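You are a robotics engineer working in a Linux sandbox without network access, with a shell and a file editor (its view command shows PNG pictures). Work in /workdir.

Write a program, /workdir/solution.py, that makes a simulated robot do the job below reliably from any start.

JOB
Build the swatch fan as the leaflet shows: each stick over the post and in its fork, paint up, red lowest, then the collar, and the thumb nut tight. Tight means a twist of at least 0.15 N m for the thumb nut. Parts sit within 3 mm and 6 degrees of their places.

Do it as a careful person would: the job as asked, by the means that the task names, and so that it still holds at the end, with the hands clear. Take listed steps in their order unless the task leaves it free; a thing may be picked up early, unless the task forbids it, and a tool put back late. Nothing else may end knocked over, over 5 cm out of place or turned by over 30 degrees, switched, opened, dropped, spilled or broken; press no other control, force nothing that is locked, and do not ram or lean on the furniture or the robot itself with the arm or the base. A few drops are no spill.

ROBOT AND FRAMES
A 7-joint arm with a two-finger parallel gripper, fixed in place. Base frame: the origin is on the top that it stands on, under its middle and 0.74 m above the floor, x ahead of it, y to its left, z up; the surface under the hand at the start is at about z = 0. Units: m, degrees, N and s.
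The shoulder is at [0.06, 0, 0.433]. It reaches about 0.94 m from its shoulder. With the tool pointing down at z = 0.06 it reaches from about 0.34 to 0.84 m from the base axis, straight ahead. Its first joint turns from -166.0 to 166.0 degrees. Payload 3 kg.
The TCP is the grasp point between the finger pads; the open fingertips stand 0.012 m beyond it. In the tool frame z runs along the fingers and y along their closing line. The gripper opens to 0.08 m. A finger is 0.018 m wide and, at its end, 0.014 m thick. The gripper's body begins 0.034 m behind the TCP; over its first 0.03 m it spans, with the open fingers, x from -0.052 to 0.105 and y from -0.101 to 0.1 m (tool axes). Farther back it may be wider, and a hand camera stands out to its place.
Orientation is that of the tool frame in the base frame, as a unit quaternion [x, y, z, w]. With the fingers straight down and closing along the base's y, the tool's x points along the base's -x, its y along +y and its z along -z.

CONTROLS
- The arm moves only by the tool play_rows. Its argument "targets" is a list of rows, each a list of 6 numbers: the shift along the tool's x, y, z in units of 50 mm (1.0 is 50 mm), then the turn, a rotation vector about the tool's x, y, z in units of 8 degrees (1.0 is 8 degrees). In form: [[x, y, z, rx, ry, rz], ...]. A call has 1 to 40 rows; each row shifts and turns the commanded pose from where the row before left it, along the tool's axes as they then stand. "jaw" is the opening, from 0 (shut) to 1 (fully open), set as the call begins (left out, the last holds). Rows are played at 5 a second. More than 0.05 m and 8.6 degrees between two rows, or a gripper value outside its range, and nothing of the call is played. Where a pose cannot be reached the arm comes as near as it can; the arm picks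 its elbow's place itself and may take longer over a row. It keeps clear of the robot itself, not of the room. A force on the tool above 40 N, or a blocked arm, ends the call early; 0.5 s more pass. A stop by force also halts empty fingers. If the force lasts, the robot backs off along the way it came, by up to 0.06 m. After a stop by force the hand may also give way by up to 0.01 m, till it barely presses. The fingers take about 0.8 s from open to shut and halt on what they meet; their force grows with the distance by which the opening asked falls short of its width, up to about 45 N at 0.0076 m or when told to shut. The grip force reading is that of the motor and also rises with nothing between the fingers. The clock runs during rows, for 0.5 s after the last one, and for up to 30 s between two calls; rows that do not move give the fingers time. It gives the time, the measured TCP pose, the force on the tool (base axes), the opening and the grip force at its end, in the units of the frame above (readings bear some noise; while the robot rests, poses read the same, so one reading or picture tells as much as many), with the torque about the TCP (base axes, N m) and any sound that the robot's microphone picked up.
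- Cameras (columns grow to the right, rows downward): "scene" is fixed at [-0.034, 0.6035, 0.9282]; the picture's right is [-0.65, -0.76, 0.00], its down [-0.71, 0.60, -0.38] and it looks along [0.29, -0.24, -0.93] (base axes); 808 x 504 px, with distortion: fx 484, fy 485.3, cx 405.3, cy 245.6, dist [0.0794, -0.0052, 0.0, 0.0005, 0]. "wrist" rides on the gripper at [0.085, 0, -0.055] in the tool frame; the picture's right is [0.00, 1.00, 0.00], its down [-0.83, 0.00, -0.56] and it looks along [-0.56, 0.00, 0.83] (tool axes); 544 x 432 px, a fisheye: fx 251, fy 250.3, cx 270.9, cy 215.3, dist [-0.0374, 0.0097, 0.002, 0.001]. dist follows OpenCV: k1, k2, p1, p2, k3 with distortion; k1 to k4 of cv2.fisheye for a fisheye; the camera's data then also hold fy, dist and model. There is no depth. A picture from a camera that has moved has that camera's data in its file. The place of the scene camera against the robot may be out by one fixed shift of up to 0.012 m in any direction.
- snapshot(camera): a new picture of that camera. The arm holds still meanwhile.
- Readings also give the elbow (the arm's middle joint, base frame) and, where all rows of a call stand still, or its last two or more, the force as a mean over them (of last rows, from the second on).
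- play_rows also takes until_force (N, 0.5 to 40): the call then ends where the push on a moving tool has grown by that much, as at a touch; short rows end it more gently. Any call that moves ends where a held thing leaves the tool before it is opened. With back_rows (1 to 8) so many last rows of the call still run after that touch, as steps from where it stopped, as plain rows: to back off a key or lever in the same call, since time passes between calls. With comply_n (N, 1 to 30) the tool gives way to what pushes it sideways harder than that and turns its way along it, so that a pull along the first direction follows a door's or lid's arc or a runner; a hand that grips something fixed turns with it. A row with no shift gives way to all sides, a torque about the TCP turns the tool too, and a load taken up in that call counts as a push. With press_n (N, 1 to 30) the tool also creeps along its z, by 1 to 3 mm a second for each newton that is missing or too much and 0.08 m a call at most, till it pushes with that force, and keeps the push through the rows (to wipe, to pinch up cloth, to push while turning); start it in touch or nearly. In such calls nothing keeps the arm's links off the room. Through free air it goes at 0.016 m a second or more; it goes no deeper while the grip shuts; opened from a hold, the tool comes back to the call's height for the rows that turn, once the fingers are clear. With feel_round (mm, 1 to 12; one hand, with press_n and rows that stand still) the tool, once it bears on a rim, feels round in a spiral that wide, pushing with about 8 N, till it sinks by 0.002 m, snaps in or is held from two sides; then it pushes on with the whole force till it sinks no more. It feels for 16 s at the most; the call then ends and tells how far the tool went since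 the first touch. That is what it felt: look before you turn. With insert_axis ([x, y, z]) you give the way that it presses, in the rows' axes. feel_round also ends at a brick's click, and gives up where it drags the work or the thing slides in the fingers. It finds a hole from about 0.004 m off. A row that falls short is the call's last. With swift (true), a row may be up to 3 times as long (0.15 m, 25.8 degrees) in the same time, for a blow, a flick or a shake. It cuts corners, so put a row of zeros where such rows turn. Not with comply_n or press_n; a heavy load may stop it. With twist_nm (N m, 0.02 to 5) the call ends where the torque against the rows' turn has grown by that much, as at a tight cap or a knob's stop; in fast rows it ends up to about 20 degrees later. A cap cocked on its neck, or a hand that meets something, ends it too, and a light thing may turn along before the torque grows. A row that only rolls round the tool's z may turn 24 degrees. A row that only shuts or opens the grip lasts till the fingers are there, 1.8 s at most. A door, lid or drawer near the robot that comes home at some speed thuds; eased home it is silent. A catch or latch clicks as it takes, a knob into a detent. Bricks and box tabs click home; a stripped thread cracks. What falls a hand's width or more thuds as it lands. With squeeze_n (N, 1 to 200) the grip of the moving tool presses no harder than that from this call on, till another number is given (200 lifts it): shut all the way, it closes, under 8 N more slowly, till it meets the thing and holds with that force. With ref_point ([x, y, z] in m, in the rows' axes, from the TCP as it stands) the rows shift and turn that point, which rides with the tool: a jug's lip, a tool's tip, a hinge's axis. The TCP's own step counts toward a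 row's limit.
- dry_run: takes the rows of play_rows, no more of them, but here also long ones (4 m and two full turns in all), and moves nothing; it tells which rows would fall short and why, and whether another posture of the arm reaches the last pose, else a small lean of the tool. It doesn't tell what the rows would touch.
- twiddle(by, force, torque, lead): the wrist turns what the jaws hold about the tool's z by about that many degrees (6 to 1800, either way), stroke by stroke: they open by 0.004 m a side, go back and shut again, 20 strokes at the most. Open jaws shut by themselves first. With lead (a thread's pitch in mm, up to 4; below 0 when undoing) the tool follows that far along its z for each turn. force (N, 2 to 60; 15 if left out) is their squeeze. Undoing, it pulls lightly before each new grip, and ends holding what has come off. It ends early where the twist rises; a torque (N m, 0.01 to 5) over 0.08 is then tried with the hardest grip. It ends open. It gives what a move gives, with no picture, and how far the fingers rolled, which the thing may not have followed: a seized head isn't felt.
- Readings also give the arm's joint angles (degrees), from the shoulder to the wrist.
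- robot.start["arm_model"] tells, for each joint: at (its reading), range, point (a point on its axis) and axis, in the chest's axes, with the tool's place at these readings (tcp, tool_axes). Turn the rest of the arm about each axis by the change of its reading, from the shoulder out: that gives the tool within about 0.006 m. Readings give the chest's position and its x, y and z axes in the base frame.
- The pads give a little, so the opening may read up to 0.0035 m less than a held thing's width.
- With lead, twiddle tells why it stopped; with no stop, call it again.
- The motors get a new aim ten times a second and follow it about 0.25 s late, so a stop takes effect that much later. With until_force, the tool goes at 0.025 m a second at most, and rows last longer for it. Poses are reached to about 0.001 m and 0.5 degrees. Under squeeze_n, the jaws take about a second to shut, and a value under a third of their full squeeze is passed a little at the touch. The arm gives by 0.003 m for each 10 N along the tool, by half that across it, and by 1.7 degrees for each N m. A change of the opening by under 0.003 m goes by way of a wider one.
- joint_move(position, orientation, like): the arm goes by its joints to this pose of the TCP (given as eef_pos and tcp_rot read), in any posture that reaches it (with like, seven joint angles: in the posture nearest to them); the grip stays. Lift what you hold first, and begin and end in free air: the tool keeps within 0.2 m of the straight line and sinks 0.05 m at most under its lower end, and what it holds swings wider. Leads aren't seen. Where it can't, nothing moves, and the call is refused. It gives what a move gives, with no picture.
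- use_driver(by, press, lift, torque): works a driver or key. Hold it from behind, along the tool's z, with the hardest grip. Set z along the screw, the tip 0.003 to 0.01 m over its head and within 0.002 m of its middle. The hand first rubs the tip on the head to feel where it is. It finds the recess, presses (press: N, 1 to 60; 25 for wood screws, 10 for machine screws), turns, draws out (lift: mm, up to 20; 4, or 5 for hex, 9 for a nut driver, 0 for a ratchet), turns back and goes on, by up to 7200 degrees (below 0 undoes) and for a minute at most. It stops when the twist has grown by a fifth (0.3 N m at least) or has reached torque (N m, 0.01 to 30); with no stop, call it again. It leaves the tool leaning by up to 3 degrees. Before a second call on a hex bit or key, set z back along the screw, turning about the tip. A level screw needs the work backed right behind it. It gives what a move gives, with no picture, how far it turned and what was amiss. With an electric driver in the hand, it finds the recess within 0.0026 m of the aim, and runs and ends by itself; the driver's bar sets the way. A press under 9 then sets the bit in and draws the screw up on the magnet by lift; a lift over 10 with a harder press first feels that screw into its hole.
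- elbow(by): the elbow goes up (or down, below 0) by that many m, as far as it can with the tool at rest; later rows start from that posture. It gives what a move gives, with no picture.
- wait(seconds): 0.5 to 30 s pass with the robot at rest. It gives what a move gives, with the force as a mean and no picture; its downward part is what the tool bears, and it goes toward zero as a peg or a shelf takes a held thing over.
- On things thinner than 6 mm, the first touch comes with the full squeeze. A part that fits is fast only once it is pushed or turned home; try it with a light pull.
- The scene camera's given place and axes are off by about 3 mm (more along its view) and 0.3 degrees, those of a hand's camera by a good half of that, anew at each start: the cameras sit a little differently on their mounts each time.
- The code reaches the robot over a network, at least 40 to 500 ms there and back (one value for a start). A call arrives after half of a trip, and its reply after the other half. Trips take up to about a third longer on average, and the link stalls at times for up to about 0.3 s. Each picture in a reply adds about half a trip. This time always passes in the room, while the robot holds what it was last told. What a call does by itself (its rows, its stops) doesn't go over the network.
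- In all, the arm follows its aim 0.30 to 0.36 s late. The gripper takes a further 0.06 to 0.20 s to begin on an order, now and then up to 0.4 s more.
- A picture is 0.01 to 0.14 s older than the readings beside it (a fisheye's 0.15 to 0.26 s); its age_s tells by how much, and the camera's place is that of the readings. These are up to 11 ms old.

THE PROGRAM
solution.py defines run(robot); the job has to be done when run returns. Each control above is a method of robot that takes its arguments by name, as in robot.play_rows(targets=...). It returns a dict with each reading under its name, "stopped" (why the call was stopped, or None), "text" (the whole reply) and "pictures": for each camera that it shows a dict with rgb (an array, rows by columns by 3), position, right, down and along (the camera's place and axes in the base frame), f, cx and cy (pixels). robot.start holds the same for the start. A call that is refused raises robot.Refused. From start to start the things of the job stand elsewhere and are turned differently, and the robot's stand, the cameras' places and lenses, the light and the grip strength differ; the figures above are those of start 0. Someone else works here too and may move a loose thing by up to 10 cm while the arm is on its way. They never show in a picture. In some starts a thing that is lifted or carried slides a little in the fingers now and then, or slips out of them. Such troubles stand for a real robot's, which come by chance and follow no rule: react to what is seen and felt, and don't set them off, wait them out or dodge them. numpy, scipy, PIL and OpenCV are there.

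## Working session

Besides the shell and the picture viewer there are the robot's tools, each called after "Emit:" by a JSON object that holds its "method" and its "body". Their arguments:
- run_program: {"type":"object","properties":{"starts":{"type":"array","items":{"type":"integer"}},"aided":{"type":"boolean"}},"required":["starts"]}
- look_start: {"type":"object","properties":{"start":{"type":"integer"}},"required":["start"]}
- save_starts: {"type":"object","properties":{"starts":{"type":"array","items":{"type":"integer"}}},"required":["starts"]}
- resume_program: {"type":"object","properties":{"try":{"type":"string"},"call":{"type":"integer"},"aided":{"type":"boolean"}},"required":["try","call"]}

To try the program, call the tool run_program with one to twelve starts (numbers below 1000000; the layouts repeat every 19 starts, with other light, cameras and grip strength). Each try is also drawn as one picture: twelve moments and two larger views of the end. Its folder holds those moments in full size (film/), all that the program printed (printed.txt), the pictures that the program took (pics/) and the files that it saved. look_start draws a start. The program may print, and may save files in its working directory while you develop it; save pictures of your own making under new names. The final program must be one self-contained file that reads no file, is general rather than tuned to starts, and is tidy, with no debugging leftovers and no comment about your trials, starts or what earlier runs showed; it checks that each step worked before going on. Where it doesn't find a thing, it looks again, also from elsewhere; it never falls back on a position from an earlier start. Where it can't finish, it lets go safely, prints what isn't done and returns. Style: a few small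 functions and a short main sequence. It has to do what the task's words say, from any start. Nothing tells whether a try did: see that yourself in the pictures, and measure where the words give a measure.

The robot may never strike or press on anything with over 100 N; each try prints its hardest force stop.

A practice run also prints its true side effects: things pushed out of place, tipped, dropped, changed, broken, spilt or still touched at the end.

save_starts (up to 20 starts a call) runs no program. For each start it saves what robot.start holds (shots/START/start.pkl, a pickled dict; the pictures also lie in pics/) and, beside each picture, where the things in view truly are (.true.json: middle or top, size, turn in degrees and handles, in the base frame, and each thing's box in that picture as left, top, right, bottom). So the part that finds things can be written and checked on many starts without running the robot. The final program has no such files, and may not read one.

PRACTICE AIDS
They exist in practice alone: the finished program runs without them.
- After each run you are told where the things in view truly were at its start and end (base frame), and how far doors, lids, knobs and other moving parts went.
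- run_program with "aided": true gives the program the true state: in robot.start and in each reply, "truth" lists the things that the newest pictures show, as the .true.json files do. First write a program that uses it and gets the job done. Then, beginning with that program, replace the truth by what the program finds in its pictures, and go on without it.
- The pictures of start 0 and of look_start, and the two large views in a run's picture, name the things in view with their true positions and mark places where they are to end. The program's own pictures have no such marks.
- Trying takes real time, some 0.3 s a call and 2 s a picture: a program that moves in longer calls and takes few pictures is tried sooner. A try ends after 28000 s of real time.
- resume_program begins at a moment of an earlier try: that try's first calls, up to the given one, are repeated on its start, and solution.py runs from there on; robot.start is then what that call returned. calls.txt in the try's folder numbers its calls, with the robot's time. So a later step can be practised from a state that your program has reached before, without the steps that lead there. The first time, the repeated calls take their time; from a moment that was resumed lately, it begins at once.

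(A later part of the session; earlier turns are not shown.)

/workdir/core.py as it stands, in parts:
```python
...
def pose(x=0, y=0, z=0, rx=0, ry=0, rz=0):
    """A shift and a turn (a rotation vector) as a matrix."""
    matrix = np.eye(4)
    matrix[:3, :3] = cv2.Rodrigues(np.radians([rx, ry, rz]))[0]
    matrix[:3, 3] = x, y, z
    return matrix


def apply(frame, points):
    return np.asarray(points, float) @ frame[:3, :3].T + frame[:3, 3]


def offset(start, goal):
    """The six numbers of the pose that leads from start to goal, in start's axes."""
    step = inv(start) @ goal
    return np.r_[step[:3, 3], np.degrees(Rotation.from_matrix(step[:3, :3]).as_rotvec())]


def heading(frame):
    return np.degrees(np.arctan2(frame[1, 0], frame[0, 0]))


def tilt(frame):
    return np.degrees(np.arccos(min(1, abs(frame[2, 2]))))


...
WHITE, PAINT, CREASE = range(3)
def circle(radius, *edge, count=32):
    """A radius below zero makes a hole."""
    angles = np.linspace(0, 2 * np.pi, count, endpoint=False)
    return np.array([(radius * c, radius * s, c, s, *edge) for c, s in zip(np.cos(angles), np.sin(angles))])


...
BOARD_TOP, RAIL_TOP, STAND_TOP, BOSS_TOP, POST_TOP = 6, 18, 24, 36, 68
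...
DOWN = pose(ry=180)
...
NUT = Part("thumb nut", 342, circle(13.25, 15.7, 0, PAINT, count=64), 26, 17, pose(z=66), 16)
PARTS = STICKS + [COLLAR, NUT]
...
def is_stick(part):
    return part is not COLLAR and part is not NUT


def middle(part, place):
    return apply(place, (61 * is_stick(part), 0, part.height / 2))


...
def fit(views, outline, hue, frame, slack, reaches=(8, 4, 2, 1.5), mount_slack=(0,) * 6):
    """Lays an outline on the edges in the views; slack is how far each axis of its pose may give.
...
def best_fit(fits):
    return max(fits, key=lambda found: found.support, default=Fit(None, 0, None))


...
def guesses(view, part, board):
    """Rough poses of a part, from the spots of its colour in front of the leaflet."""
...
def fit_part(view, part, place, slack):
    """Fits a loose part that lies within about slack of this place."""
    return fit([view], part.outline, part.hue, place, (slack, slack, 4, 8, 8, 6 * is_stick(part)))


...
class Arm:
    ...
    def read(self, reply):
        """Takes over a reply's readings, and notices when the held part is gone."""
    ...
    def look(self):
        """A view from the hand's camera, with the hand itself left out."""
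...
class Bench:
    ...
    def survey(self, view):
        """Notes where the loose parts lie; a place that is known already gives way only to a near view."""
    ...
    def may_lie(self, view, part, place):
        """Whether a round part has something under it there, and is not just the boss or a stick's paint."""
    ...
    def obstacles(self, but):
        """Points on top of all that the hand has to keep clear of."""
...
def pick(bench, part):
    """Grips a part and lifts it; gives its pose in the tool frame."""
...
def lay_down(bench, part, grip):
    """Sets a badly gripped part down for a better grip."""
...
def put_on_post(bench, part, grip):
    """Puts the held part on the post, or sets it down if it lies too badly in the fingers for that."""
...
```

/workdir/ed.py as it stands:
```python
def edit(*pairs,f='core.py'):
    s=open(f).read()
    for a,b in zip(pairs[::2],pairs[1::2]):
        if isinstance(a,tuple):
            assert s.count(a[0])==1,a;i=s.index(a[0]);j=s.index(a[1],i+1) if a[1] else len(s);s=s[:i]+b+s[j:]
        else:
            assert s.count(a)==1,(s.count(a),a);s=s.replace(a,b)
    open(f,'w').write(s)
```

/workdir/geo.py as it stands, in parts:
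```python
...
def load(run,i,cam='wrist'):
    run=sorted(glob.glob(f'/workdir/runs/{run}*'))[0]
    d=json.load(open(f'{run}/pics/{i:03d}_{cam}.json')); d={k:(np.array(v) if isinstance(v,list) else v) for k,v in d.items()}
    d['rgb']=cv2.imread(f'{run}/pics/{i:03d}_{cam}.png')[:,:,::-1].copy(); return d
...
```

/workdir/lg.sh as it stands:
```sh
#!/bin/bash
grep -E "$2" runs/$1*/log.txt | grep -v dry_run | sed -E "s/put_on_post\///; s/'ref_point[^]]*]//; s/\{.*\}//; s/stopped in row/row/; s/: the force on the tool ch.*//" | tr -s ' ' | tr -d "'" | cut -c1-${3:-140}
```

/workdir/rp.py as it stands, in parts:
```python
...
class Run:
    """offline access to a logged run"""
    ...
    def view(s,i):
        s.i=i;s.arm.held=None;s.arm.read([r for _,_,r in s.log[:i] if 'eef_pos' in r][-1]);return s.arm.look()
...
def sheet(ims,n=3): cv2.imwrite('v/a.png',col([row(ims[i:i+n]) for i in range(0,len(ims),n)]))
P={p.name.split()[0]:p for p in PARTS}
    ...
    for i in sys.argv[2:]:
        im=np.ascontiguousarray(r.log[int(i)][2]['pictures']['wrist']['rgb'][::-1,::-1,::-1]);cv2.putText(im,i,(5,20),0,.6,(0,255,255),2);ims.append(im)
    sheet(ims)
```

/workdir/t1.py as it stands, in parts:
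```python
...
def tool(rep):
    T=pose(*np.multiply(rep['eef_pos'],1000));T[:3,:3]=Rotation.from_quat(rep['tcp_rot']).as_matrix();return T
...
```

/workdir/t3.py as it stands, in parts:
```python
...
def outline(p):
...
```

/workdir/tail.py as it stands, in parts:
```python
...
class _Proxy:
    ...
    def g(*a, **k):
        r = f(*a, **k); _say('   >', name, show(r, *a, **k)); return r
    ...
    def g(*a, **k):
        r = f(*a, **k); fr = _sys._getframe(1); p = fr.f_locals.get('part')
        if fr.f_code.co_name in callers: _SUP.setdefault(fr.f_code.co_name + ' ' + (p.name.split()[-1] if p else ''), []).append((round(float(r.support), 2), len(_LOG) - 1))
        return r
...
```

```bash
cd /workdir && sed -n '/seat_error (.collar/,$p' runs/019_start1009/log.txt | grep -v dry_run | sed -E "s/put_on_post\///; s/'ref_point[^]]*]//; s/\{.*\}//; s/stopped in row/row/; s/: the force on the tool ch.*//" | tr -s ' ' | tr -d "'" | grep -v "touch_post play [3-7] \|check_fan\|track_stand\|stick" | cut -c1-130 | head -110; grep -h "first_free ('thumb" runs/01[237]*/log.txt | awk '{print}' | cut -c20-90 | awk '{ if ($0 ~ /-[12][0-9]\.[0-9] +[-0-9. ]+\]/) print }'
```

```text
 > seat_error (collar, [ 0.1 0.2 -1. 0.1 0.2 -1. ], stand, [0.5 0.9 0. 0. 0. 0. ])
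233 pick/approach/find/look_over play 7 t=379 [ 375.3 -140.9 128.6] F [0.1, -0.8, -1.2] w 59.4 
234 pick/approach/find/look_over snapshot 
 > first_free (thumb nut, place, [-163.4 -117.4 6.4 -0.7 -7.8 0. ], tool, [-164.5 -117.4 22.3 0. -0. 0. ])
236 pick/approach play 4 t=381 [ 373. -104.6 90.7] F [-0.5, 0.0, 0.0] w 35.7 
237 pick/approach play 6 t=383 [ 373.1 -105.4 53.2] F [0.4, -0.9, 0.0] w 35.7 
238 pick/approach snapshot 
 > first_free (thumb nut, place, [-162. -117.7 5.8 -2.8 12.5 -0.3], tool, [-160.3 -117.3 21.6 0. -0. 15. ])
240 pick/approach play 5 t=386 [ 372.8 -105.1 91.7] F [-0.6, 0.5, 1.1] w 35.7 
241 pick/approach play 4 t=387 [ 372.5 -110.3 91.5] F [-0.1, 0.2, -0.5] w 35.7 
242 pick/approach play 6 t=389 [ 372.8 -110.1 51.3] F [-0.5, -0.3, -0.3] w 35.7 
243 pick/approach snapshot 
 > first_free (thumb nut, place, [-161.8 -117.2 5.2 -4.1 12.2 -0.1], tool, [-160.1 -116.6 21. 0. -0. 15. ])
245 pick play 4 t=392 [ 373.9 -111. 40.8] F [-0.8, 0.6, 0.3] w 35.7 
246 pick play 10 t=394 [ 373.4 -110.1 21.5] F [-0.2, 0.4, -0.5] w 35.7 
247 pick play 3 t=396 [ 373.3 -110. 22. ] F [-0.4, 1.2, 1.9] w 25.5 
248 pick play 12 t=400 [ 373.5 -109.9 76.9] F [-0.5, -0.3, 0.1] w 25.5 
249 pick snapshot 
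 > in_hand (thumb nut, [ 0.1 -0.6 -16.8 -0.1 -5.5 -15.2])
250 hover play 3 t=402 [ 374.2 -108.7 90.2] F [-0.9, 0.3, -0.6] w 25.5 
251 hover play 24 t=407 [ 490.2 -269.1 95. ] F [-0.6, 0.1, 0.6] w 25.4 
252 hover snapshot 
 > in_hand (thumb nut, [ 1. -0.7 -16.8 -0. -5.6 -15.2])
254 start_thread/touch_post play 12 t=411 [ 491.4 -270.2 83.9] F [-0.8, 1.8, 0.4] w 25.4 row 5
255 start_thread play 14 t=415 [ 490.3 -270.4 83.9] F [-1.9, -1.1, 6.1] w 24.7 
256 start_thread play 9 t=418 [ 490.1 -270.2 85.6] F [-0.1, 0.7, 0.5] w 24.7 
257 start_thread/touch_post play 14 t=421 [ 490. -269.3 85.8] F [-0.9, -0.3, 0.1] w 24.7 
258 start_thread/touch_post play 12 t=423 [ 489.8 -269.2 83.7] F [-0.7, -0.3, -0.1] w 24.7 row 4
259 start_thread play 14 t=426 [ 490.3 -269.3 84. ] F [0.2, 0.1, 4.7] w 24.7 
260 start_thread play 9 t=429 [ 490.2 -269.4 86. ] F [-0.1, 0.6, 0.1] w 24.7 
261 start_thread/touch_post play 14 t=433 [ 489.8 -268. 85.3] F [0.0, -0.6, 0.1] w 24.7 
262 start_thread/touch_post play 12 t=434 [ 490.8 -268.4 83.5] F [-0.5, 0.9, 0.5] w 24.7 row 4
263 start_thread play 14 t=438 [ 490.3 -268.1 83.9] F [0.4, 0.1, 4.1] w 24.7 
264 start_thread play 9 t=440 [ 490.1 -267.8 85.6] F [0.4, 0.5, -0.7] w 24.7 
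265 start_thread/touch_post play 14 t=444 [ 488.8 -270.2 85.9] F [-1.0, -0.2, 0.2] w 24.7 
266 start_thread/touch_post play 12 t=446 [ 488.6 -269.8 83.7] F [0.2, 0.1, 0.6] w 24.7 row 5
267 start_thread play 14 t=449 [ 488.6 -269.1 82.8] F [-1.5, -1.3, 4.7] w 24.7 
268 start_thread play 9 t=452 [ 487.5 -268.1 84.8] F [0.3, -0.1, 0.0] w 25.2 
269 start_thread/touch_post play 14 t=456 [ 492.1 -269.4 85.7] F [0.0, -0.4, -0.1] w 25.2 
270 start_thread/touch_post play 12 t=457 [ 491.7 -269.3 82.8] F [0.3, 0.1, -0.5] w 25.2 row 5
271 start_thread play 14 t=461 [ 491.3 -268.7 82.8] F [-1.4, -0.9, 5.3] w 25.2 
272 start_thread play 9 t=464 [ 491.5 -268.4 84.6] F [0.4, 0.2, -0.2] w 25.2 
273 start_thread/touch_post play 14 t=467 [ 490.6 -270.1 85.9] F [-1.1, 1.0, 0.1] w 25.2 
274 start_thread/touch_post play 12 t=469 [ 490.5 -270.5 82.8] F [-0.5, -0.1, 0.8] w 25.2 row 6
275 start_thread play 14 t=473 [ 490.4 -269.8 80.9] F [-1.0, -0.4, 5.2] w 24.9 
276 start_thread play 9 t=476 [ 490.2 -269.4 82.9] F [-0.5, 0.5, -0.9] w 24.9 
277 start_thread/touch_post play 14 t=479 [ 489.7 -267.6 86.4] F [0.1, 0.3, 0.2] w 24.9 
278 start_thread/touch_post play 12 t=482 [ 489.2 -267.3 81. ] F [-0.3, -0.7, 0.1] w 24.9 row 9
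279 start_thread play 14 t=485 [ 488.7 -267.9 81.1] F [-0.8, -0.4, 4.6] w 24.9 
280 start_thread play 9 t=488 [ 489.3 -267.6 82.7] F [0.1, -0.4, 0.3] w 24.9 
281 start_thread/touch_post play 14 t=492 [ 489. -271.5 86.5] F [-0.4, 0.1, -0.6] w 24.9 
282 start_thread/touch_post play 12 t=494 [ 489.7 -270.6 80.7] F [0.4, 0.9, 0.7] w 24.9 row 9
283 start_thread play 14 t=498 [ 490.2 -270.2 79.9] F [0.4, -0.3, 2.7] w 24.9 
284 start_thread play 9 t=500 [ 489.3 -270. 81.8] F [-0.3, 0.2, 0.5] w 24.9 
285 start_thread/touch_post play 14 t=504 [ 491.1 -266.7 85.8] F [-0.7, -0.4, -0.2] w 24.9 
286 start_thread/touch_post play 12 t=507 [ 490.6 -267.3 79.5] F [-0.5, 0.6, 3.9] w 24.9 
288 start_thread/touch_post play 12 t=512 [ 487.6 -271. 78.6] F [1.5, -0.4, 1.8] w 24.9 
290 start_thread/touch_post play 13 t=518 [ 492.7 -268.7 79.1] F [0.1, -0.2, -0.5] w 24.9 row 11
291 start_thread play 14 t=521 [ 490.5 -271.2 79.2] F [-0.3, -1.2, 3.6] w 24.9 
292 start_thread play 9 t=524 [ 491.5 -270.8 81. ] F [-0.5, -0.6, -0.9] w 24.9 
293 start_thread/touch_post play 14 t=527 [ 492.3 -270.3 86.3] F [0.4, 0.4, 0.9] w 24.9 
294 start_thread/touch_post play 12 t=531 [ 492.7 -271.4 78.2] F [0.2, 0.3, -0.3] w 24.9 
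296 start_thread/touch_post play 12 t=536 [ 489. -267.7 78.8] F [-0.5, 1.2, 0.8] w 24.9 row 12
297 start_thread play 14 t=540 [ 488.6 -267.2 79. ] F [0.0, -0.7, 6.3] w 24.9 
298 start_thread play 9 t=542 [ 488.3 -267.8 81.8] F [0.0, 0.7, -0.6] w 24.9 
299 hover play 3 t=544 [ 488.1 -267.8 89.8] F [-0.9, 0.1, -0.1] w 24.9 
300 hover play 14 t=547 [ 489.7 -268.7 94. ] F [0.8, -0.5, 0.1] w 24.9 
301 hover snapshot 
 > in_hand (thumb nut, [ 5.2 0. -13.1 2.3 -23.4 -15.1])
 > first_free (thumb nut, place, [ 0.1 0.8 66. 0. 0. 164.8], tool, [-74.5 -70.2 20.1 0.8 23.5 -0.2])
303 lay_down play 27 t=554 [ 418.8 -195.9 91. ] F [0.3, -0.6, -0.1] w 24.9 
304 lay_down play 7 t=557 [ 420.2 -194.9 33.7] F [0.3, 0.2, -0.7] w 24.9 
305 lay_down play 12 t=559 [ 420. -195.8 21.1] F [0.2, -0.4, 1.1] w 24.9 row 9
306 lay_down play 3 t=561 [ 419.9 -195.1 21.7] F [-0.3, 0.1, 0.6] w 24.9 
307 lay_down play 3 t=562 [ 419.9 -195.2 21.6] F [-0.2, 0.4, 0.1] w 35.0 
308 lay_down play 6 t=564 [ 419.7 -206.7 49. ] F [0.1, 0.7, 0.0] w 35.0 
309 install play 3 t=566 [ 419.7 -206.7 48.9] F [0.3, 0.3, -0.3] w 45.0 
310 is_seated/seat_error play 5 t=568 [ 420.3 -208.3 91.8] F [0.1, -0.3, 0.3] w 45.0 
311 is_seated/seat_error play 5 t=570 [ 488.5 -270.1 124.3] F [-0.1, 0.8, -0.5] w 45.0 
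312 is_seated/seat_error snapshot 
 > seat_error (thumb nut, [None], stand, [0.7 0.4 0. 0. 0. 0.1])
314 pick/approach/find/look_over play 5 t=572 [ 421.5 -229.8 128.8] F [-0.2, 0.2, 0.1] w 60.3 
315 pick/approach/find/look_over snapshot 
 > first_free (thumb nut, place, [-80.5 -69.3 8.5 0.1 -1.2 0. ], tool, [-80.6 -69.3 24.5 0. -0. 0. ])
317 pick/approach play 4 t=574 [ 420.1 -189.4 91.3] F [-0.8, 0.1, -0.1] w 36.2 
318 pick/approach play 6 t=576 [ 420.5 -188.9 55.6] F [-0.2, 0.7, -0.3] w 36.2 
319 pick/approach snapshot 
 > first_free (thumb nut, place, [-80.1 -69.4 6.9 -0.4 1. -0. ], tool, [-79.9 -69.4 22.9 0. -0. 0. ])
321 pick play 4 t=578 [ 420.5 -189.4 43.9] F [-0.4, -0.9, -0.3] w 36.2 
322 pick play 11 t=581 [ 420.8 -189.7 22.8] F [-0.5, 0.1, 0.9] w 36.2 
323 pick play 3 t=583 [ 420.7 -188.8 22.7] F [0.1, -0.1, 0.4] w 25.0 
324 pick play 7 t=586 [ 421.4 -189.5 55.2] F [-0.7, 0.2, 0.3] w 25.0 
325 pick snapshot 
 > in_hand (thumb nut, [ 1.9 -0.1 -15.9 -0.2 0.9 -0.2])
326 hover play 5 t=588 [ 420.5 -189.4 90.1] F [0.1, -0.8, -0.7] w 25.0 
327 hover play 25 t=594 [ 490.5 -273.5 96.9] F [0.3, 0.6, 0.1] w 25.0 
328 hover snapshot 
 > in_hand (thumb nut, [ 2.6 -0. -16.1 -0.2 0.9 -0.2])
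330 start_thread/touch_post play 13 t=597 [ 490.3 -271.9 83.8] F [0.8, 1.5, -0.9] w 24.9 row 4
331 start_thread play 14 t=601 [ 488.1 -269.9 83.5] F [-0.5, 1.4, 5.1] w 24.9 
332 start_thread play 9 t=603 [ 488.1 -269.9 83.6] F [-0.8, 0.6, 0.9] w 24.9 row 4
333 install play 3 t=604 [ 487.6 -269.9 83.3] F [0.3, 0.2, 0.5] w 34.6 
334 is_seated/seat_error play 3 t=606 [ 487. -269.7 90.8] F [0.6, 0.0, 1.0] w 34.6 
335 is_seated/seat_error play 14 t=610 [ 490.8 -270.6 124.7] F [-0.2, 0.5, 0.4] w 34.6 
336 is_seated/seat_error snapshot 
 > seat_error (thumb nut, [0.2 0. 0.4 0.2 0. 0.4], stand, [0.6 0.8 0. 0. 0. 0.1])
337 tighten play 3 t=611 [ 489.9 -269.2 91.6] F [-0.6, 0.9, 0.6] w 37.8 
338 tighten play 3 t=613 [ 491. -269.1 81.6] F [-0.2, -0.5, 0.0] w 37.8 
339 tighten twid 0 t=678 [ 490.1 -269.3 78.5] F [-0.4, -0.1, 0.6] w 38.9 fingers rolled=990.0
340 tighten twid 0 t=713 [ 489.7 -268.7 77.5] F [0.1, -0.3, 0.3] w 38.9 the twist at the wrist rose to the torque asked for finger
humb nut', 'place', '[-194.9  -76.1    1.9   -1.8  -10.9    0. ]', 'too
humb nut', 'place', '[-164.5   32.2    6.8   -0.6  -25.2    0.2]', 'too
humb nut', 'place', '[-164.5   32.2    6.8   -0.6  -25.2    0.2]', 'too
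humb nut', 'place', '[-72.3 -18.8  10.7  -0.7  -0.9  -0. ]', 'tool', '[
humb nut', 'place', '[-72.2 -18.4   8.    0.2  -0.1   0. ]', 'tool', '[
humb nut', 'place', '[-72.2 -18.4   8.    0.2  -0.1   0. ]', 'tool', '[
humb nut', 'place', '[-73.1 -18.4  10.4  -0.6  -0.2  -0. ]', 'tool', '[
humb nut', 'place', '[-73.5 -18.3   8.   -0.1   0.5  -0. ]', 'tool', '[
humb nut', 'place', '[-72.7 -19.6  11.   -0.4  -0.1   0. ]', 'tool', '[
humb nut', 'place', '[-73.  -19.4   8.3   0.2  -0.8   0. ]', 'tool', '[
humb nut', 'place', '[-164.9  -70.4    4.7    0.5  -10.2    0. ]', 'too
humb nut', 'place', '[-163.9  -69.8    7.3    2.3  -24.6    0.1]', 'too
humb nut', 'place', '[-163.9  -69.8    7.3    2.3  -24.6    0.1]', 'too
humb nut', 'place', '[-167.    37.5    3.5    1.3  -10.4   -0. ]', 'too
humb nut', 'place', '[-161.8  -71.2    5.8   -0.5  -10.4   -0.1]', 'too
humb nut', 'place', '[-161.8  -71.2    5.8   -0.5  -10.4   -0.1]', 'too
humb nut', 'place', '[-72.4 -20.4   8.3  -0.3  -2.5   0. ]', 'tool', '[
humb nut', 'place', '[-72.  -20.3   6.6   0.1  -1.2   0. ]', 'tool', '[
```

```bash
cd /workdir && cat t7.py; echo ------; cat t8.py; echo -----; cat t9.py; echo ------; cat inject.py; cat runs/018_start1009/pics/323_wrist.json; ls runs | tr '\n' ' '
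```

```text
from rp import *
import re,collections
def cases(names):
    for n in names:
        r=Run(n);L=open(r.dir+'/log.txt').read().split('\n')
        for k,l in enumerate(L):
            if 'snapshot' not in l: continue
            nx=[m for m in L[k+1:k+60] if 'dry_run' not in m and 'track_stand' not in m][0]
            m=re.match(r"\s+> (\w+) \('(\w+)[^']*', (?:'place', )?'\[([^\]]*)\]",nx)
            if not m or m[1]=='seat_error': continue
            x=np.array(m[3].split(),float);i=int(l.split()[0]);v=r.view(i);p=P[m[2]]
            kind='top' if 'look_over' in l else 'pre' if m[1]=='first_free' else 'held' if 'pick' in l else 'hover'
            T=r.bench.board@pose(*x) if m[1]=='first_free' else v.tool@DOWN@pose(*x)
            yield n,i,kind,p,v,T,r
if __name__=='__main__':
  S=collections.defaultdict(list);ims=[];cnt=collections.Counter()
  for n,i,kind,p,v,T,r in cases(['010_start'+s for s in '8 10 0 3 7 17'.split()]):
    if is_stick(p):
        f=fit_part(v,p,T,3);o=offset(r.bench.board,f.frame) if kind in('top','pre') else offset(T,f.frame)
        S[kind].append(np.r_[o,f.support])
    else:
        cnt[n,kind,p.name]+=1
        if cnt[n,kind,p.name]>1: continue
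        if kind in('top','pre'):
            e=v.camera[:3,3];c=apply(T,(0,0,p.height));c=e+(c-e)*(6+p.height-e[2])/(c[2]-e[2]);T=pose(c[0],c[1],6,rz=heading(r.bench.board));ref=r.bench.board
        else: ref=v.tool@DOWN;T=ref@pose(z=-p.hold)
        f=fit_part(v,p,T,3);print(n[9:],i,kind,p.name,offset(ref,f.frame)[:5].round(1),round(f.support,2));ims.append(draw(v,[(p.outline,p.hue,f.frame)],3.5,8))
  for k,a in S.items(): a=np.array(a);print(k,np.median(a,0)[[0,2,4,6]],a.std(0)[[0,2,4,6]],a[:,6].min())
  sheet(ims,7)
------
from rp import *
import sys
from multiprocessing import Pool
def one(n):
    r=Run(n);b=r.bench;out=[]
    for i in r.pics:
        t=r.txt[i]
        if not('look_over' in t or 'find_board' in t): continue
        nd=sum(1 for l in open(r.dir+'/log.txt').read().split('\n%d '%i)[0].split('\n') if 'snapshot' in l and 'seat' in l)
        pass
        b.done=[p.name for p in PARTS[:min(nd,8)]];b.places={p.name:b.stand@p.seat for p in PARTS[:len(b.done)]}
        v=r.view(i);t0=time.time();b.survey(v);s=''
        for p in(COLLAR,NUT):
            if p.name in b.places: s+=' %s %s %.2f'%(p.name[:3],offset(b.board,b.places[p.name])[:5].round(),fit_part(v,p,b.places[p.name],1).support)
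        out.append('%s %d n=%d z=%.0f %.1fs'%(n[9:],i,len(b.places),v.tool[2,3],time.time()-t0)+s)
    return '\n'.join([o for o in out[1:] if 'col' in o or 'thu' in o][:12])
with Pool(2) as p: print('\n'.join(p.map(one,sys.argv[1:])))
-----
from rp import *
r=Run('015_start36');b=r.bench
b.places={p.name:b.stand@p.seat for p in STICKS};r.arm.reaches=lambda *g:not any(stretch(x)>716 or abs(wrist_angle(x))>158 for x in g)
for p in(COLLAR,NUT):
  for x,y,z in[(85,-106-p.width/2,6),(85,-125,6),(45,-125,6),(45,125,6),(120,0,6),(135,-30,6),(-26-p.width/2,0,6),(0,200,6),(0,122,6),(-10,50,24),(20,-200,6)]:
    t=time.time();T=b.stand@pose(x,y,z)
    try: o=offset(T,first_free(b,p,grips(p,T,b.board))@DOWN).round()[[0,1,3,4,5]]
    except Retry: o=None
    print(p.name[:3],(x,y),o,'%.1fs'%(time.time()-t))
------

# ---- development only: let parts fall on purpose to practise the recovery
_rng = np.random.default_rng(); _dropped = {}
_pop = put_on_post
def put_on_post(bench, part, grip):
    arm = bench.arm
    if part.name in _dropped or _rng.random() > _P[0 if is_stick(part) else 1]:
        _dropped[part.name] = 1; return _pop(bench, part, grip)
    _dropped[part.name] = 1
    up = at_height(arm.aim, CLEAR_HEIGHT)
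    rows = rows_between(arm.aim, up, 15) + rows_between(up, at_height(bench.stand @ facing(part, part.seat, grip) @ inv(grip), CLEAR_HEIGHT), 40)
    k = int(_rng.integers(0, len(rows)))
    arm.play(rows[:k] + STILL); arm.held = None
    arm.play(rows[k:k + 2] + STILL * 2, jaw=(arm.opening + 5) / 80); arm.play(STILL, jaw=0)
    arm.move(bench.board @ pose(-20, 0, 300) @ DOWN)
    for t in arm.robot.snapshot(camera='wrist').get('truth', []):
        if part.name.split()[0] in t['name'] and 'towel' not in t['name']:
            print('DROP', len(_LOG) - 1, part.name, k, len(rows), apply(inv(bench.board), np.multiply(t['centre'], 1000)).round(), round(wrap(t['yaw'] + 90 - heading(bench.board))), t['tilt'])
    raise Retry('drop')
{"position": [0.4916, -0.1846, 0.1798], "right": [1.0, 0.0008, 0.0003], "down": [0.0005, -0.8283, 0.5604], "along": [0.0007, -0.5604, -0.8283], "f": 251.0, "cx": 270.9, "cy": 215.3, "fy": 250.3, "dist": [-0.0374, 0.0097, 0.002, 0.001], "model": "fisheye", "age_s": 0.2}002_start8 003_start8 004_start8 005_start8 006_start8 007_start19 008_start10 008_start3 008_start8 009_start0 009_start10 009_start8 010_start0 010_start10 010_start17 010_start3 010_start7 010_start8 011_start7 012_start20 012_start21 012_start23 012_start25 012_start28 012_start31 013_start22 013_start24 013_start26 013_start27 013_start29 013_start30 013_start32 013_start33 013_start34 013_start35 013_start36 013_start37 014_start29 015_start22 015_start24 015_start33 015_start34 015_start36 015_start37 016_start22 017_start38 017_start39 017_start40 017_start41 017_start45 017_start47 017_start52 017_start55 017_start57 017_start60 017_start79 017_start98 018_start1001 018_start1002 018_start1003 018_start1004 018_start1005 018_start1006 018_start1007 018_start1008 018_start1009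 018_start1010 018_start1011 018_start1012 019_start1008 019_start1009 
```

```bash
cd /workdir && cat > /tmp/a.py <<'E'
import sys; sys.path.insert(0,'/workdir')
from rp import *
r=Run('019_start1009');ims=[]
for i in (238,249,252,301,319,325,328):
    rep=r.log[i][2]
    t=[x for x in rep.get('truth',[]) if x['name']=='thumb nut']
    v=r.view(i)
    print(i,[(x['centre'],x['tilt']) for x in t],'tool tilt',round(tilt(v.tool),1))
    im=np.ascontiguousarray(rep['pictures']['wrist']['rgb'][::-1,::-1,::-1][80:230,205:340]);im=cv2.resize(im,None,fx=2.6,fy=2.6,interpolation=cv2.INTER_CUBIC);cv2.putText(im,f'{i}',(5,20),0,.6,(0,255,255),2);ims.append(im)
sheet(ims,4)
E
python3 /tmp/a.py
```

```text
238 [([0.372, -0.106, 0.014], 27)] tool tilt 0.0
249 [([0.372, -0.106, 0.069], 26)] tool tilt 0.0
252 [([0.49, -0.274, 0.087], 21)] tool tilt 5.4
301 [([0.49, -0.273, 0.092], 17)] tool tilt 5.5
319 [([0.42, -0.19, 0.015], 0)] tool tilt 0.0
325 [([0.421, -0.19, 0.047], 0)] tool tilt 0.0
328 [([0.49, -0.272, 0.089], 1)] tool tilt 0.6
```

View /workdir/v/a.png

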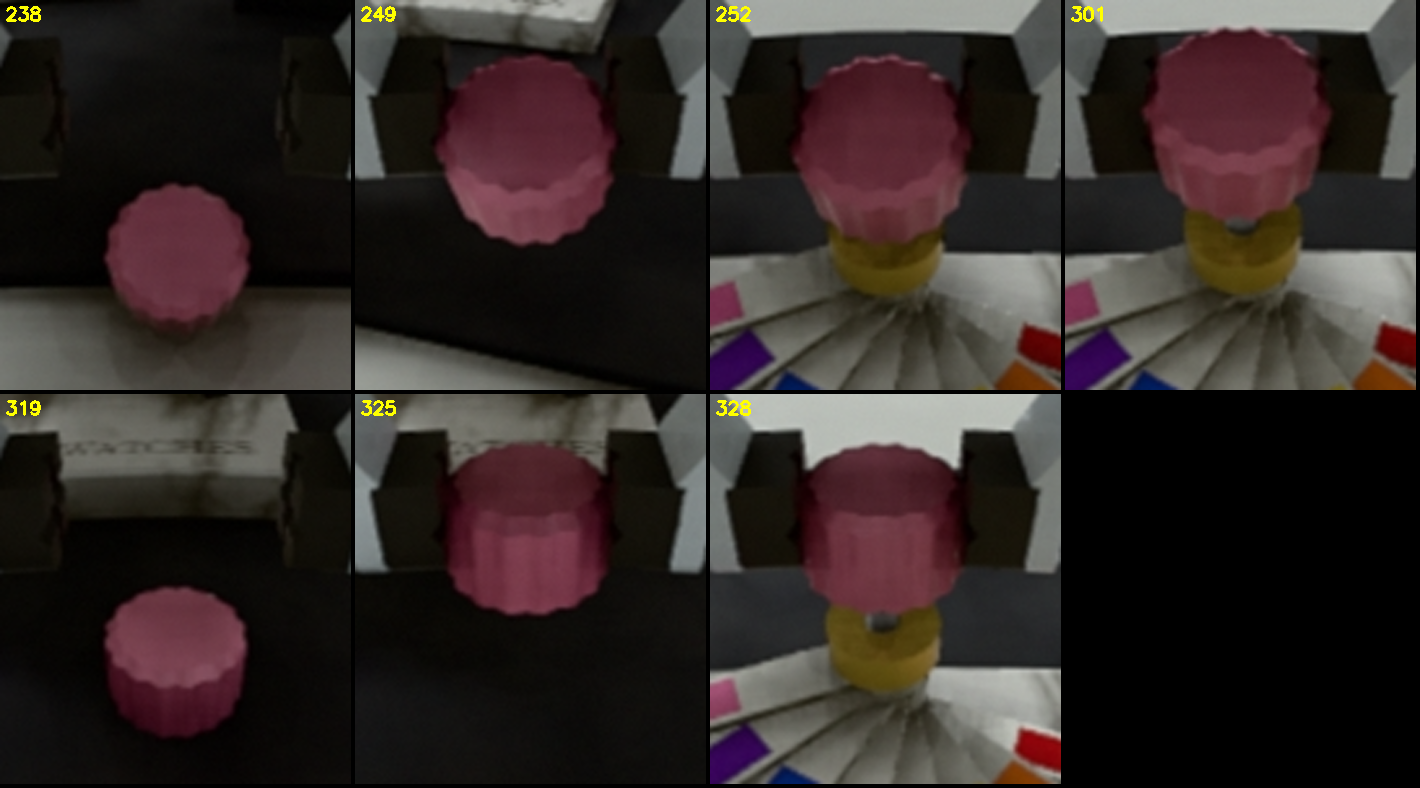

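```bash
cd /workdir && nproc && cat > n1.py <<'E'
from t7 import *
import os
C=[]
names=[os.path.basename(d) for a in ('012','013','017','019') for d in sorted(glob.glob(f'runs/{a}*'))]
for n in names:
    r=Run(n);L=open(r.dir+'/log.txt').read().split('\n');laid=False;s=int(n.split('start')[1])
    for k,l in enumerate(L):
        if 'seat_error (\'thumb' in l: laid=True
        if 'snapshot' not in l: continue
        nx=[m for m in L[k+1:k+60]+['x'] if 'dry_run' not in m and 'track_stand' not in m][0]
        m=re.match(r"\s+> (\w+) \('(\w+)[^']*', (?:'place', )?'\[([^\]]*)\]",nx)
        if not m or m[1]=='seat_error' or m[2] not in('thumb','collar'): continue
        x=np.array(m[3].split(),float);i=int(l.split()[0]);v=r.view(i)
        kind='top' if 'look_over' in l else 'pre' if m[1]=='first_free' else 'held' if 'pick' in l else 'hover'
        T=r.bench.board@pose(*x) if m[1]=='first_free' else v.tool@DOWN@pose(*x)
        true=0 if laid or m[2]=='collar' else {0:22,2:27,7:16}.get(s%19,0)
        C.append((n,i,kind,m[2],v,T,r.bench.board,true))
pickle.dump(C,open('/tmp/nuts.pkl','wb'));print(len(C))
E
time python3 n1.py
```

```text
2
305
real	1m14.343s
user	0m49.497s
sys	0m8.269s
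```

```bash
cd /workdir && cat > n2.py <<'E'
from rp import *
C=pickle.load(open('/tmp/nuts.pkl','rb'))
O2=np.vstack([NUT.outline,circle(12.6,np.nan,16.6,CREASE,count=64)])
print('run i kind true | logged | silhouette (roll pitch sup) | crease (roll pitch sup)')
for n,i,kind,p,v,T,B,true in C:
    if p!='thumb' or kind=='top': continue
    ref=B if kind=='pre' else v.tool@DOWN
    c=apply(T,(0,0,8));F=pose(*c,rz=heading(v.tool@DOWN)) if kind=='pre' else ref@pose(*apply(inv(ref),c))
    out=''
    for O in (NUT.outline,O2):
        fs=[fit([v],O,NUT.hue,F@pose(ry=a)@pose(z=-8),(2,2,3,8,8,0),(8,4,2,1.5) if kind=='pre' else (8,4,3)) for a in (0,-22,22)]
        f=best_fit(fs);o=offset(F,f.frame)
        out+=' | %5.1f %5.1f %.2f '%(o[3],o[4],f.support)+' '.join('%.0f:%.2f'%(offset(F,g.frame)[4],g.support) for g in fs)
    print(n[:3],n[9:],i,kind,true,'%.0f'%tilt(inv(ref)@T),out)
E
python3 n2.py > /tmp/n2.txt; grep -c . /tmp/n2.txt; awk '$5>0' /tmp/n2.txt; echo; awk '$5==0' /tmp/n2.txt | awk 'NR%4==0'
```

```text
124
run i kind true | logged | silhouette (roll pitch sup) | crease (roll pitch sup)
013 26 241 pre 16 25  |  -0.9 -25.8 0.89 2:0.73 -26:0.89 12:0.55 |  -0.7 -23.9 0.82 -22:0.76 -24:0.82 12:0.34
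013 26 247 held 16 26  |   2.6 -21.8 1.00 -14:0.96 -22:1.00 -9:0.90 |   3.8 -10.9 0.85 -11:0.85 -25:0.75 -5:0.68
017 38 244 pre 22 25  |  -0.7 -30.4 0.77 1:0.58 -30:0.77 20:0.44 |   0.8 -14.5 0.54 -14:0.54 -23:0.53 19:0.36
017 38 250 held 22 25  |  -3.1 -29.9 0.96 -12:0.93 -30:0.96 -5:0.80 |  -4.2 -12.8 0.88 -13:0.88 -13:0.88 -1:0.58
017 40 240 pre 27 9  |  -2.1 -34.1 0.95 4:0.80 -34:0.95 11:0.55 |  -1.2 -33.8 0.90 -14:0.59 -34:0.90 11:0.43
017 40 246 held 27 13  |   3.3 -16.9 1.00 -17:1.00 -25:1.00 -13:0.93 |  -2.4 -18.9 0.92 -18:0.84 -19:0.92 -5:0.57
017 45 239 pre 16 24  |  -1.1 -25.5 0.91 -1:0.73 -25:0.91 8:0.47 |  -0.5 -23.7 0.84 -23:0.83 -24:0.84 7:0.39
017 45 245 held 16 24  |  -5.5 -19.3 1.00 -12:0.98 -19:1.00 -7:0.91 |  -4.4  -9.5 0.91 -10:0.91 -20:0.86 -5:0.70
017 57 243 pre 22 10  |  -0.1 -21.6 0.61 15:0.55 -22:0.61 21:0.42 |   0.4 -22.0 0.47 -12:0.45 -22:0.47 20:0.27
017 57 249 held 22 11  |  -1.2 -17.2 0.96 -17:0.96 -26:0.96 -10:0.93 |  -3.3 -16.0 0.85 -15:0.84 -16:0.85 -7:0.73
019 1009 238 pre 27 13  |  -1.3   5.6 0.83 6:0.83 -30:0.64 13:0.50 |   1.4 -32.2 0.67 3:0.61 -32:0.67 12:0.40
019 1009 243 pre 27 13  |  -5.7   4.4 0.72 4:0.72 -30:0.69 15:0.55 |  -2.1 -34.7 0.82 -15:0.41 -35:0.82 14:0.46
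019 1009 249 held 27 5  |  -4.7 -24.9 1.00 -18:0.98 -25:1.00 -12:0.93 |  -5.0 -18.7 0.90 -18:0.88 -19:0.90 -8:0.64
019 1009 252 hover 27 6  |   4.5  -4.1 0.96 -8:0.95 -20:0.91 -4:0.96 |  -6.6 -21.9 0.93 -9:0.71 -22:0.93 -3:0.68
019 1009 301 hover 27 23  |  -4.2 -13.8 0.98 -14:0.98 -19:0.98 -9:0.82 |  -0.5 -17.3 0.95 -17:0.94 -17:0.95 -7:0.51

012 21 257 pre 0 5  |  -0.1 -18.9 0.98 -1:0.97 -19:0.98 3:0.95 |   0.2  -6.6 0.87 -7:0.87 -7:0.87 -1:0.74
012 23 270 held 0 6  |  -8.1  -5.9 0.98 -4:0.98 -6:0.98 1:0.90 |  -6.8  -1.4 0.86 -1:0.86 -9:0.70 4:0.77
012 25 290 hover 0 5  |   0.4  -6.9 1.00 -3:0.98 -7:1.00 -0:0.97 |   2.0   4.0 0.82 3:0.82 -19:0.78 4:0.82
012 31 279 pre 0 2  |   0.2   1.3 1.00 1:1.00 -12:0.92 5:0.98 |   0.1  -4.2 0.92 -4:0.92 -33:0.62 6:0.81
013 22 240 pre 0 2  |  -0.5   1.4 1.00 1:1.00 -14:0.89 6:0.97 |  -0.3  -4.0 0.94 -4:0.94 -5:0.92 6:0.72
013 24 247 held 0 0  |  -0.6  -2.1 1.00 -2:1.00 -4:1.00 -0:1.00 |  -0.0   4.7 0.89 4:0.87 -6:0.86 5:0.89
013 26 275 hover 0 4  |  -2.2  -0.2 1.00 -0:1.00 -3:1.00 2:1.00 |  -2.8   4.7 0.88 5:0.88 -17:0.72 5:0.81
013 29 239 pre 0 3  |  -1.3   2.1 1.00 2:1.00 -17:0.86 6:0.91 |  -0.2  -5.0 0.95 -4:0.94 -5:0.95 3:0.72
013 29 272 held 0 2  |   1.6  -5.9 0.98 -1:0.98 -6:0.98 2:0.92 |   5.8  -1.1 0.87 -1:0.87 -8:0.75 6:0.76
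013 29 302 hover 0 5  |  -4.5  -5.0 1.00 0:0.98 -5:1.00 4:0.91 |  -2.4   5.8 0.79 5:0.77 -14:0.68 6:0.79
013 32 237 pre 0 1  |  -0.7   0.2 1.00 0:1.00 -13:0.95 5:1.00 |  -0.4  -4.5 0.95 -4:0.95 -5:0.91 5:0.77
013 33 245 held 0 1  |   0.3  -2.7 1.00 -3:1.00 -5:1.00 -1:0.98 |  -0.4  -4.5 0.88 -5:0.88 -14:0.74 5:0.79
013 34 244 hover 0 1  |  -5.7  -6.9 1.00 -4:0.98 -7:1.00 -1:0.97 |  -3.8   3.1 0.85 3:0.85 -11:0.76 4:0.81
013 36 239 pre 0 3  |   0.3   1.8 0.97 2:0.97 -16:0.92 6:0.97 |   0.1  -4.2 0.96 -4:0.96 -5:0.92 6:0.67
013 36 272 held 0 2  |  -1.2  -1.8 0.98 -2:0.98 -10:0.93 3:0.88 |   1.9  -9.3 0.77 5:0.73 -9:0.77 6:0.73
013 37 250 hover 0 1  |  -0.1  -3.9 1.00 -4:1.00 -7:1.00 -1:0.95 |   2.9   3.5 0.85 3:0.85 -13:0.76 4:0.83
017 39 265 pre 0 0  |   0.4   4.0 1.00 0:0.97 -17:0.91 4:1.00 |  -0.5  -4.4 0.91 -5:0.90 -6:0.87 -4:0.91
017 40 271 held 0 0  |   1.8  -2.7 1.00 -3:1.00 -6:1.00 -0:1.00 |  -4.5   2.4 0.88 2:0.88 -19:0.70 5:0.84
017 41 273 hover 0 1  |   2.4  -2.8 0.97 -0:0.96 -3:0.97 3:0.95 |  -1.5   4.5 0.85 5:0.85 -18:0.65 5:0.85
017 47 269 pre 0 0  |  -0.4  -0.3 1.00 -0:1.00 -11:0.95 4:0.98 |  -0.2  -4.3 0.92 -4:0.92 -5:0.89 7:0.76
017 47 300 hover 0 2  |   4.5   0.1 1.00 0:1.00 -3:0.98 3:0.91 |   1.7   4.3 0.86 4:0.86 -23:0.67 5:0.83
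017 55 258 pre 0 1  |   0.4   0.4 1.00 0:1.00 -14:0.92 5:1.00 |  -0.2  -4.5 0.91 -4:0.91 -5:0.91 7:0.77
017 57 274 held 0 1  |  -1.2  -2.0 0.98 -2:0.98 -7:0.96 1:0.93 |  -2.8   5.5 0.79 5:0.79 -8:0.73 6:0.77
017 60 275 hover 0 0  |   2.0  -3.0 1.00 -0:0.95 -3:1.00 4:0.97 |   2.8   4.6 0.90 5:0.90 -14:0.67 5:0.89
017 98 278 pre 0 2  |  -1.2  -0.2 0.95 -0:0.95 -19:0.86 4:0.94 |  -0.9  -4.8 0.88 -5:0.88 -5:0.88 -4:0.86
019 1008 268 held 0 1  |  -0.1  -3.9 1.00 -2:0.98 -4:1.00 0:0.97 |   0.3   4.5 0.85 5:0.85 -9:0.80 5:0.84
019 1009 328 hover 0 1  |  -0.7  -1.6 1.00 -2:1.00 -4:1.00 1:0.95 |   1.6   4.9 0.81 5:0.80 -9:0.76 5:0.81
```

```bash
cd /workdir && python3 - <<'E'
from ed import edit
edit(
'''    _, _, stats, centres = cv2.connectedComponentsWithStats(cv2.morphologyEx(painted, cv2.MORPH_OPEN, np.ones((3, 3))))
''','''    broad = cv2.morphologyEx(painted, cv2.MORPH_OPEN, np.ones((9, 9) if part is NUT else (3, 3)))
    _, _, stats, centres = cv2.connectedComponentsWithStats(broad)
''',
'''    def find(self, part):
''','''    def lies_level(self, part):
        """Whether a round part lies on the bare board or table, away from any edge that could tip it."""
        centre = middle(part, self.places[part.name])
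        x, y, z = apply(inv(self.board), centre)
        gap = norm((self.obstacles(but=part) - centre)[:, :2], axis=1).min()
        return gap > part.width / 2 and z < BOARD_TOP + part.height / 2 + 6 and not -10 < off_board(x, y) < 22

    def find(self, part):
''',
'''    plan = np.float32((abs(x + 5) < 155) & (abs(y) < 330) & ((abs(x - 40) > 65) | (abs(y) > 105)))
''','''    plan = np.float32((off_board(x, y) < 0) & ((abs(x - 40) > 65) | (abs(y) > 105)))
''',
'''# ---------------------------------------------------------------- seeing
''','''def off_board(x, y):
    """How far a point of the board's frame lies beyond the board's edge."""
    return np.maximum(abs(x + 5) - 155, abs(y) - 330)


# ---------------------------------------------------------------- seeing
''',
'''    """Tries until the part sits in its place."""
''','''    """Tries until the part sits in its place. A round part that may lie tipped is first laid flat."""
''',
'''            put_on_post(bench, part, pick(bench, part))
''','''            grip = pick(bench, part)
            if is_stick(part) or bench.lies_level(part):
                put_on_post(bench, part, grip)
            else:
                lay_down(bench, part, grip)
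''')
E
cat > n3.py <<'E'
from rp import *
import json
r=Run('019_start1009');b=r.bench
def view(i,opening):
    d=json.load(open(f'runs/018_start1009/pics/{i}_wrist.json'));d['rgb']=cv2.imread(f'runs/018_start1009/pics/{i}_wrist.png')[:,:,::-1]
    r.snapshot=lambda camera:{'pictures':{'wrist':d}};r.arm.opening=opening;return r.arm.look()
ims=[]
for i in (323,326,329,332,335,338,342,345,348):
    v=view(i,35 if i==323 else 60)
    b.done=[p.name for p in PARTS[:9]];b.places={p.name:b.stand@p.seat for p in PARTS[:9]}
    out=[]
    for g in guesses(v,NUT,b.board):
        if norm(offset(b.stand,g)[:2])>50: continue
        f=fit_part(v,NUT,g,6);out.append('%s %d %.2f'%(offset(b.stand,g)[:3].round(),b.may_lie(v,NUT,g),f.support))
    b.survey(v);print(i,round(v.tool[2,3]),*out,sep=' | ')
    if NUT.name in b.places: print('    ->',offset(b.stand,b.places[NUT.name]).round(),b.lies_level(NUT))
C=pickle.load(open('/tmp/nuts.pkl','rb'))
for n,i,kind,p,v,T,B,true in C:
    if kind not in('top','pre'): continue
    b.board=b.stand=B;part=P[p];k=8+(part is NUT)
    b.done=[q.name for q in PARTS[:k]];b.places={q.name:b.stand@q.seat for q in PARTS[:k]}
    if kind=='top':
        b.survey(v)
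        if part.name not in b.places or norm(offset(T,b.places[part.name])[:3])>2: print('DIFF',n,i,p)
    else:
        b.places[part.name]=T
        if true or not b.lies_level(part): print(n,i,p,true,b.lies_level(part),offset(B,T)[:3].round())
E
python3 n3.py
```

```text
323 | 124 | [ 38. -30.  24.] 0 0.11 | [ 20. -25.  45.] 0 0.73 | [  8. -22.  60.] 0 0.78
326 | 128 | [ 34. -32.   6.] 1 0.14 | [ 25. -28.  24.] 0 0.17 | [ 15. -24.  45.] 0 0.80 | [  7. -22.  60.] 0 0.80
329 | 301 | [ 17. -26.   6.] 1 0.66 | [ 14. -24.  24.] 0 0.84 | [ 10. -23.  45.] 0 0.92 | [  7. -22.  60.] 0 0.91
332 | 219 | [ 15. -41.  45.] 0 0.84 | [  7. -23.  60.] 0 0.83
    -> [  80. -353.    8.    8.    2.    0.] False
335 | 132
338 | 219 | [38. 31.  6.] 1 0.22 | [27. 14. 24.] 0 0.84 | [15. -7. 45.] 0 0.88 | [  7. -21.  60.] 0 0.80
342 | 129 | [  9. -37.  45.] 0 0.63 | [  9. -20.  60.] 0 0.84
345 | 132 | [ 6. 25.  6.] 1 0.02 | [ 6. 10. 24.] 0 0.19 | [ 7. -7. 45.] 0 0.81 | [  7. -20.  60.] 0 0.81
348 | 128
DIFF 012_start20 255 collar
DIFF 012_start20 279 thumb
012_start20 283 thumb 0 False [-115.   42.    6.]
DIFF 012_start21 214 collar
DIFF 012_start21 239 thumb
DIFF 012_start21 253 thumb
012_start21 257 thumb 0 False [-193.  -76.   -3.]
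DIFF 012_start23 235 collar
DIFF 012_start23 260 thumb
012_start23 264 thumb 0 False [-108. -102.    6.]
DIFF 012_start25 238 collar
DIFF 012_start25 263 thumb
DIFF 012_start25 277 thumb
012_start25 281 thumb 0 False [ -54. -246.    7.]
DIFF 012_start28 234 collar
012_start28 262 thumb 0 False [-101. -228.    6.]
DIFF 012_start31 236 collar
DIFF 012_start31 261 thumb
DIFF 012_start31 275 thumb
012_start31 279 thumb 0 False [-61.  96.   7.]
013_start22 240 thumb 0 False [-102.   86.    7.]
013_start24 241 thumb 0 False [-103. -285.    7.]
013_start26 241 thumb 16 False [-164.   32.    7.]
013_start26 266 thumb 0 False [-75. -70.   7.]
013_start27 276 thumb 0 False [-113.  -68.    7.]
013_start29 239 thumb 0 False [-109.  -91.    9.]
013_start29 266 thumb 0 False [-72. -18.   8.]
013_start29 293 thumb 0 False [-73. -18.   8.]
013_start30 238 thumb 0 False [-135.  -67.    7.]
013_start32 237 thumb 0 False [-130.  -75.    7.]
013_start33 239 thumb 0 False [-134.   61.    6.]
013_start34 235 thumb 0 False [-148.   66.    7.]
013_start35 243 thumb 0 False [-156.  -90.    6.]
013_start36 239 thumb 0 False [-114.  107.    9.]
013_start36 266 thumb 0 False [-73. -19.   8.]
013_start37 241 thumb 0 False [-154. -103.    6.]
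017_start38 244 thumb 22 False [-164.  -70.    7.]
017_start38 268 thumb 0 False [-74. -72.   6.]
017_start39 265 thumb 0 False [-115.   41.    8.]
017_start40 240 thumb 27 False [-161. -120.    6.]
017_start40 265 thumb 0 False [-72. -70.   7.]
017_start41 264 thumb 0 False [-98.  86.   7.]
017_start45 239 thumb 16 False [-165.   37.    5.]
017_start45 263 thumb 0 False [-75. -70.   6.]
017_start47 269 thumb 0 False [-100. -230.    6.]
017_start47 291 thumb 0 False [ -76. -184.    6.]
017_start52 238 thumb 0 False [-138.   60.    7.]
017_start55 258 thumb 0 False [-116.  106.    7.]
017_start57 243 thumb 22 False [-162.  -71.    6.]
017_start57 268 thumb 0 False [-72. -20.   7.]
017_start60 266 thumb 0 False [-101.   91.    6.]
017_start79 254 thumb 0 False [-58.  47.   7.]
017_start98 278 thumb 0 False [-103.   87.    8.]
019_start1008 262 thumb 0 False [-114.   41.    7.]
019_start1009 238 thumb 27 False [-162. -118.    6.]
019_start1009 243 thumb 27 False [-162. -117.    5.]
019_start1009 319 thumb 0 False [-80. -69.   7.]
```

```bash
cd /workdir && python3 - <<'E'
from ed import edit
edit('''        clouds += [apply(self.places[part.name], part.outline[:, [0, 1, 4]])
''','''        clouds += [apply(self.places[part.name], np.nan_to_num(part.outline[:, [0, 1, 4]]))
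''')
E
python3 n3.py | grep -v "DIFF 012"
cat > n4.py <<'E'
from rp import *
import os
from multiprocessing import Pool
def one(n):
    r=Run(n);b=r.bench;out=[];T=open(r.dir+'/log.txt').read()
    b.survey(r.view([i for i in r.pics if 'find_board' in r.txt[i]][-1]));P0=dict(b.places)
    for i in r.pics:
        t=r.txt[i]
        if not('look_over' in t or 'find_board' in t): continue
        past=T.split('\n%d '%i)[0]
        nd=sum(("seat_error ('%s"%p.name) in past for p in PARTS[:9])
        b.done=[p.name for p in PARTS[:nd]];b.places={**P0,**{p.name:b.stand@p.seat for p in PARTS[:nd]}}
        v=r.view(i)
        for g in guesses(v,NUT,b.board):
            if b.may_lie(v,NUT,g):
                f=fit_part(v,NUT,g,6);d=norm((f.frame-P0[NUT.name])[:3,3]) if NUT.name in P0 else -1
                out.append((n,i,round(float(f.support),2),round(d),round(norm((f.frame-v.camera)[:3,3])),offset(b.board,f.frame)[:3].round().tolist()))
    return out
names=[os.path.basename(d) for a in ('013','017') for d in sorted(glob.glob(f'runs/{a}*'))]
with Pool(2) as p: R=sum(p.map(one,names),[])
pickle.dump(R,open('/tmp/n4.pkl','wb'))
print(len(R));print(*[x for x in R if (x[3]>25 or x[3]<0) and x[2]>.5],sep='\n')
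E
time python3 n4.py | tail -50
```

```text
323 | 124 | [ 38. -30.  24.] 1 0.11 | [ 20. -25.  45.] 1 0.73 | [  8. -22.  60.] 1 0.78
326 | 128 | [ 34. -32.   6.] 1 0.14 | [ 25. -28.  24.] 1 0.17 | [ 15. -24.  45.] 1 0.80 | [  7. -22.  60.] 1 0.80
329 | 301 | [ 17. -26.   6.] 1 0.66 | [ 14. -24.  24.] 1 0.84 | [ 10. -23.  45.] 1 0.92 | [  7. -22.  60.] 1 0.91
    -> [  9. -22.  47.   4.   1.   0.] False
332 | 219 | [ 15. -41.  45.] 0 0.84 | [  7. -23.  60.] 0 0.83
    -> [  80. -353.    8.    8.    2.    0.] True
335 | 132
338 | 219 | [38. 31.  6.] 1 0.22 | [27. 14. 24.] 1 0.84 | [15. -7. 45.] 1 0.88 | [  7. -21.  60.] 1 0.80
    -> [14. -7. 46.  7.  5.  0.] False
342 | 129 | [  9. -37.  45.] 0 0.63 | [  9. -20.  60.] 0 0.84
345 | 132 | [ 6. 25.  6.] 1 0.02 | [ 6. 10. 24.] 1 0.19 | [ 7. -7. 45.] 1 0.81 | [  7. -20.  60.] 1 0.81
    -> [  6. -12.  50.   3.   6.   0.] False
348 | 128
013_start26 241 thumb 16 False [-164.   32.    7.]
013_start35 243 thumb 0 False [-156.  -90.    6.]
013_start37 241 thumb 0 False [-154. -103.    6.]
017_start38 244 thumb 22 False [-164.  -70.    7.]
017_start40 240 thumb 27 False [-161. -120.    6.]
017_start45 239 thumb 16 False [-165.   37.    5.]
017_start57 243 thumb 22 False [-162.  -71.    6.]
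019_start1009 238 thumb 27 False [-162. -118.    6.]
019_start1009 243 thumb 27 False [-162. -117.    5.]
93
('013_start26', 262, 1.0, 137, 181, [-75.0, -70.0, 9.0])
('013_start29', 262, 1.0, 81, 184, [-72.0, -19.0, 10.0])
('013_start29', 289, 1.0, 81, 184, [-73.0, -18.0, 10.0])
('013_start36', 262, 1.0, 134, 183, [-72.0, -20.0, 10.0])
('017_start38', 264, 1.0, 90, 187, [-74.0, -72.0, 8.0])
('017_start40', 261, 1.0, 102, 185, [-72.0, -70.0, 7.0])
('017_start45', 259, 1.0, 141, 186, [-76.0, -70.0, 7.0])
('017_start47', 284, 1.0, 53, 203, [-76.0, -183.0, 5.0])
('017_start47', 287, 1.0, 53, 187, [-77.0, -184.0, 7.0])
('017_start57', 264, 1.0, 101, 189, [-72.0, -20.0, 8.0])
('017_start79', 247, 1.0, 58, 206, [-59.0, 48.0, 8.0])
('017_start79', 250, 0.95, 59, 185, [-58.0, 47.0, 9.0])
real	1m45.251s
user	3m4.012s
sys	0m3.951s
```

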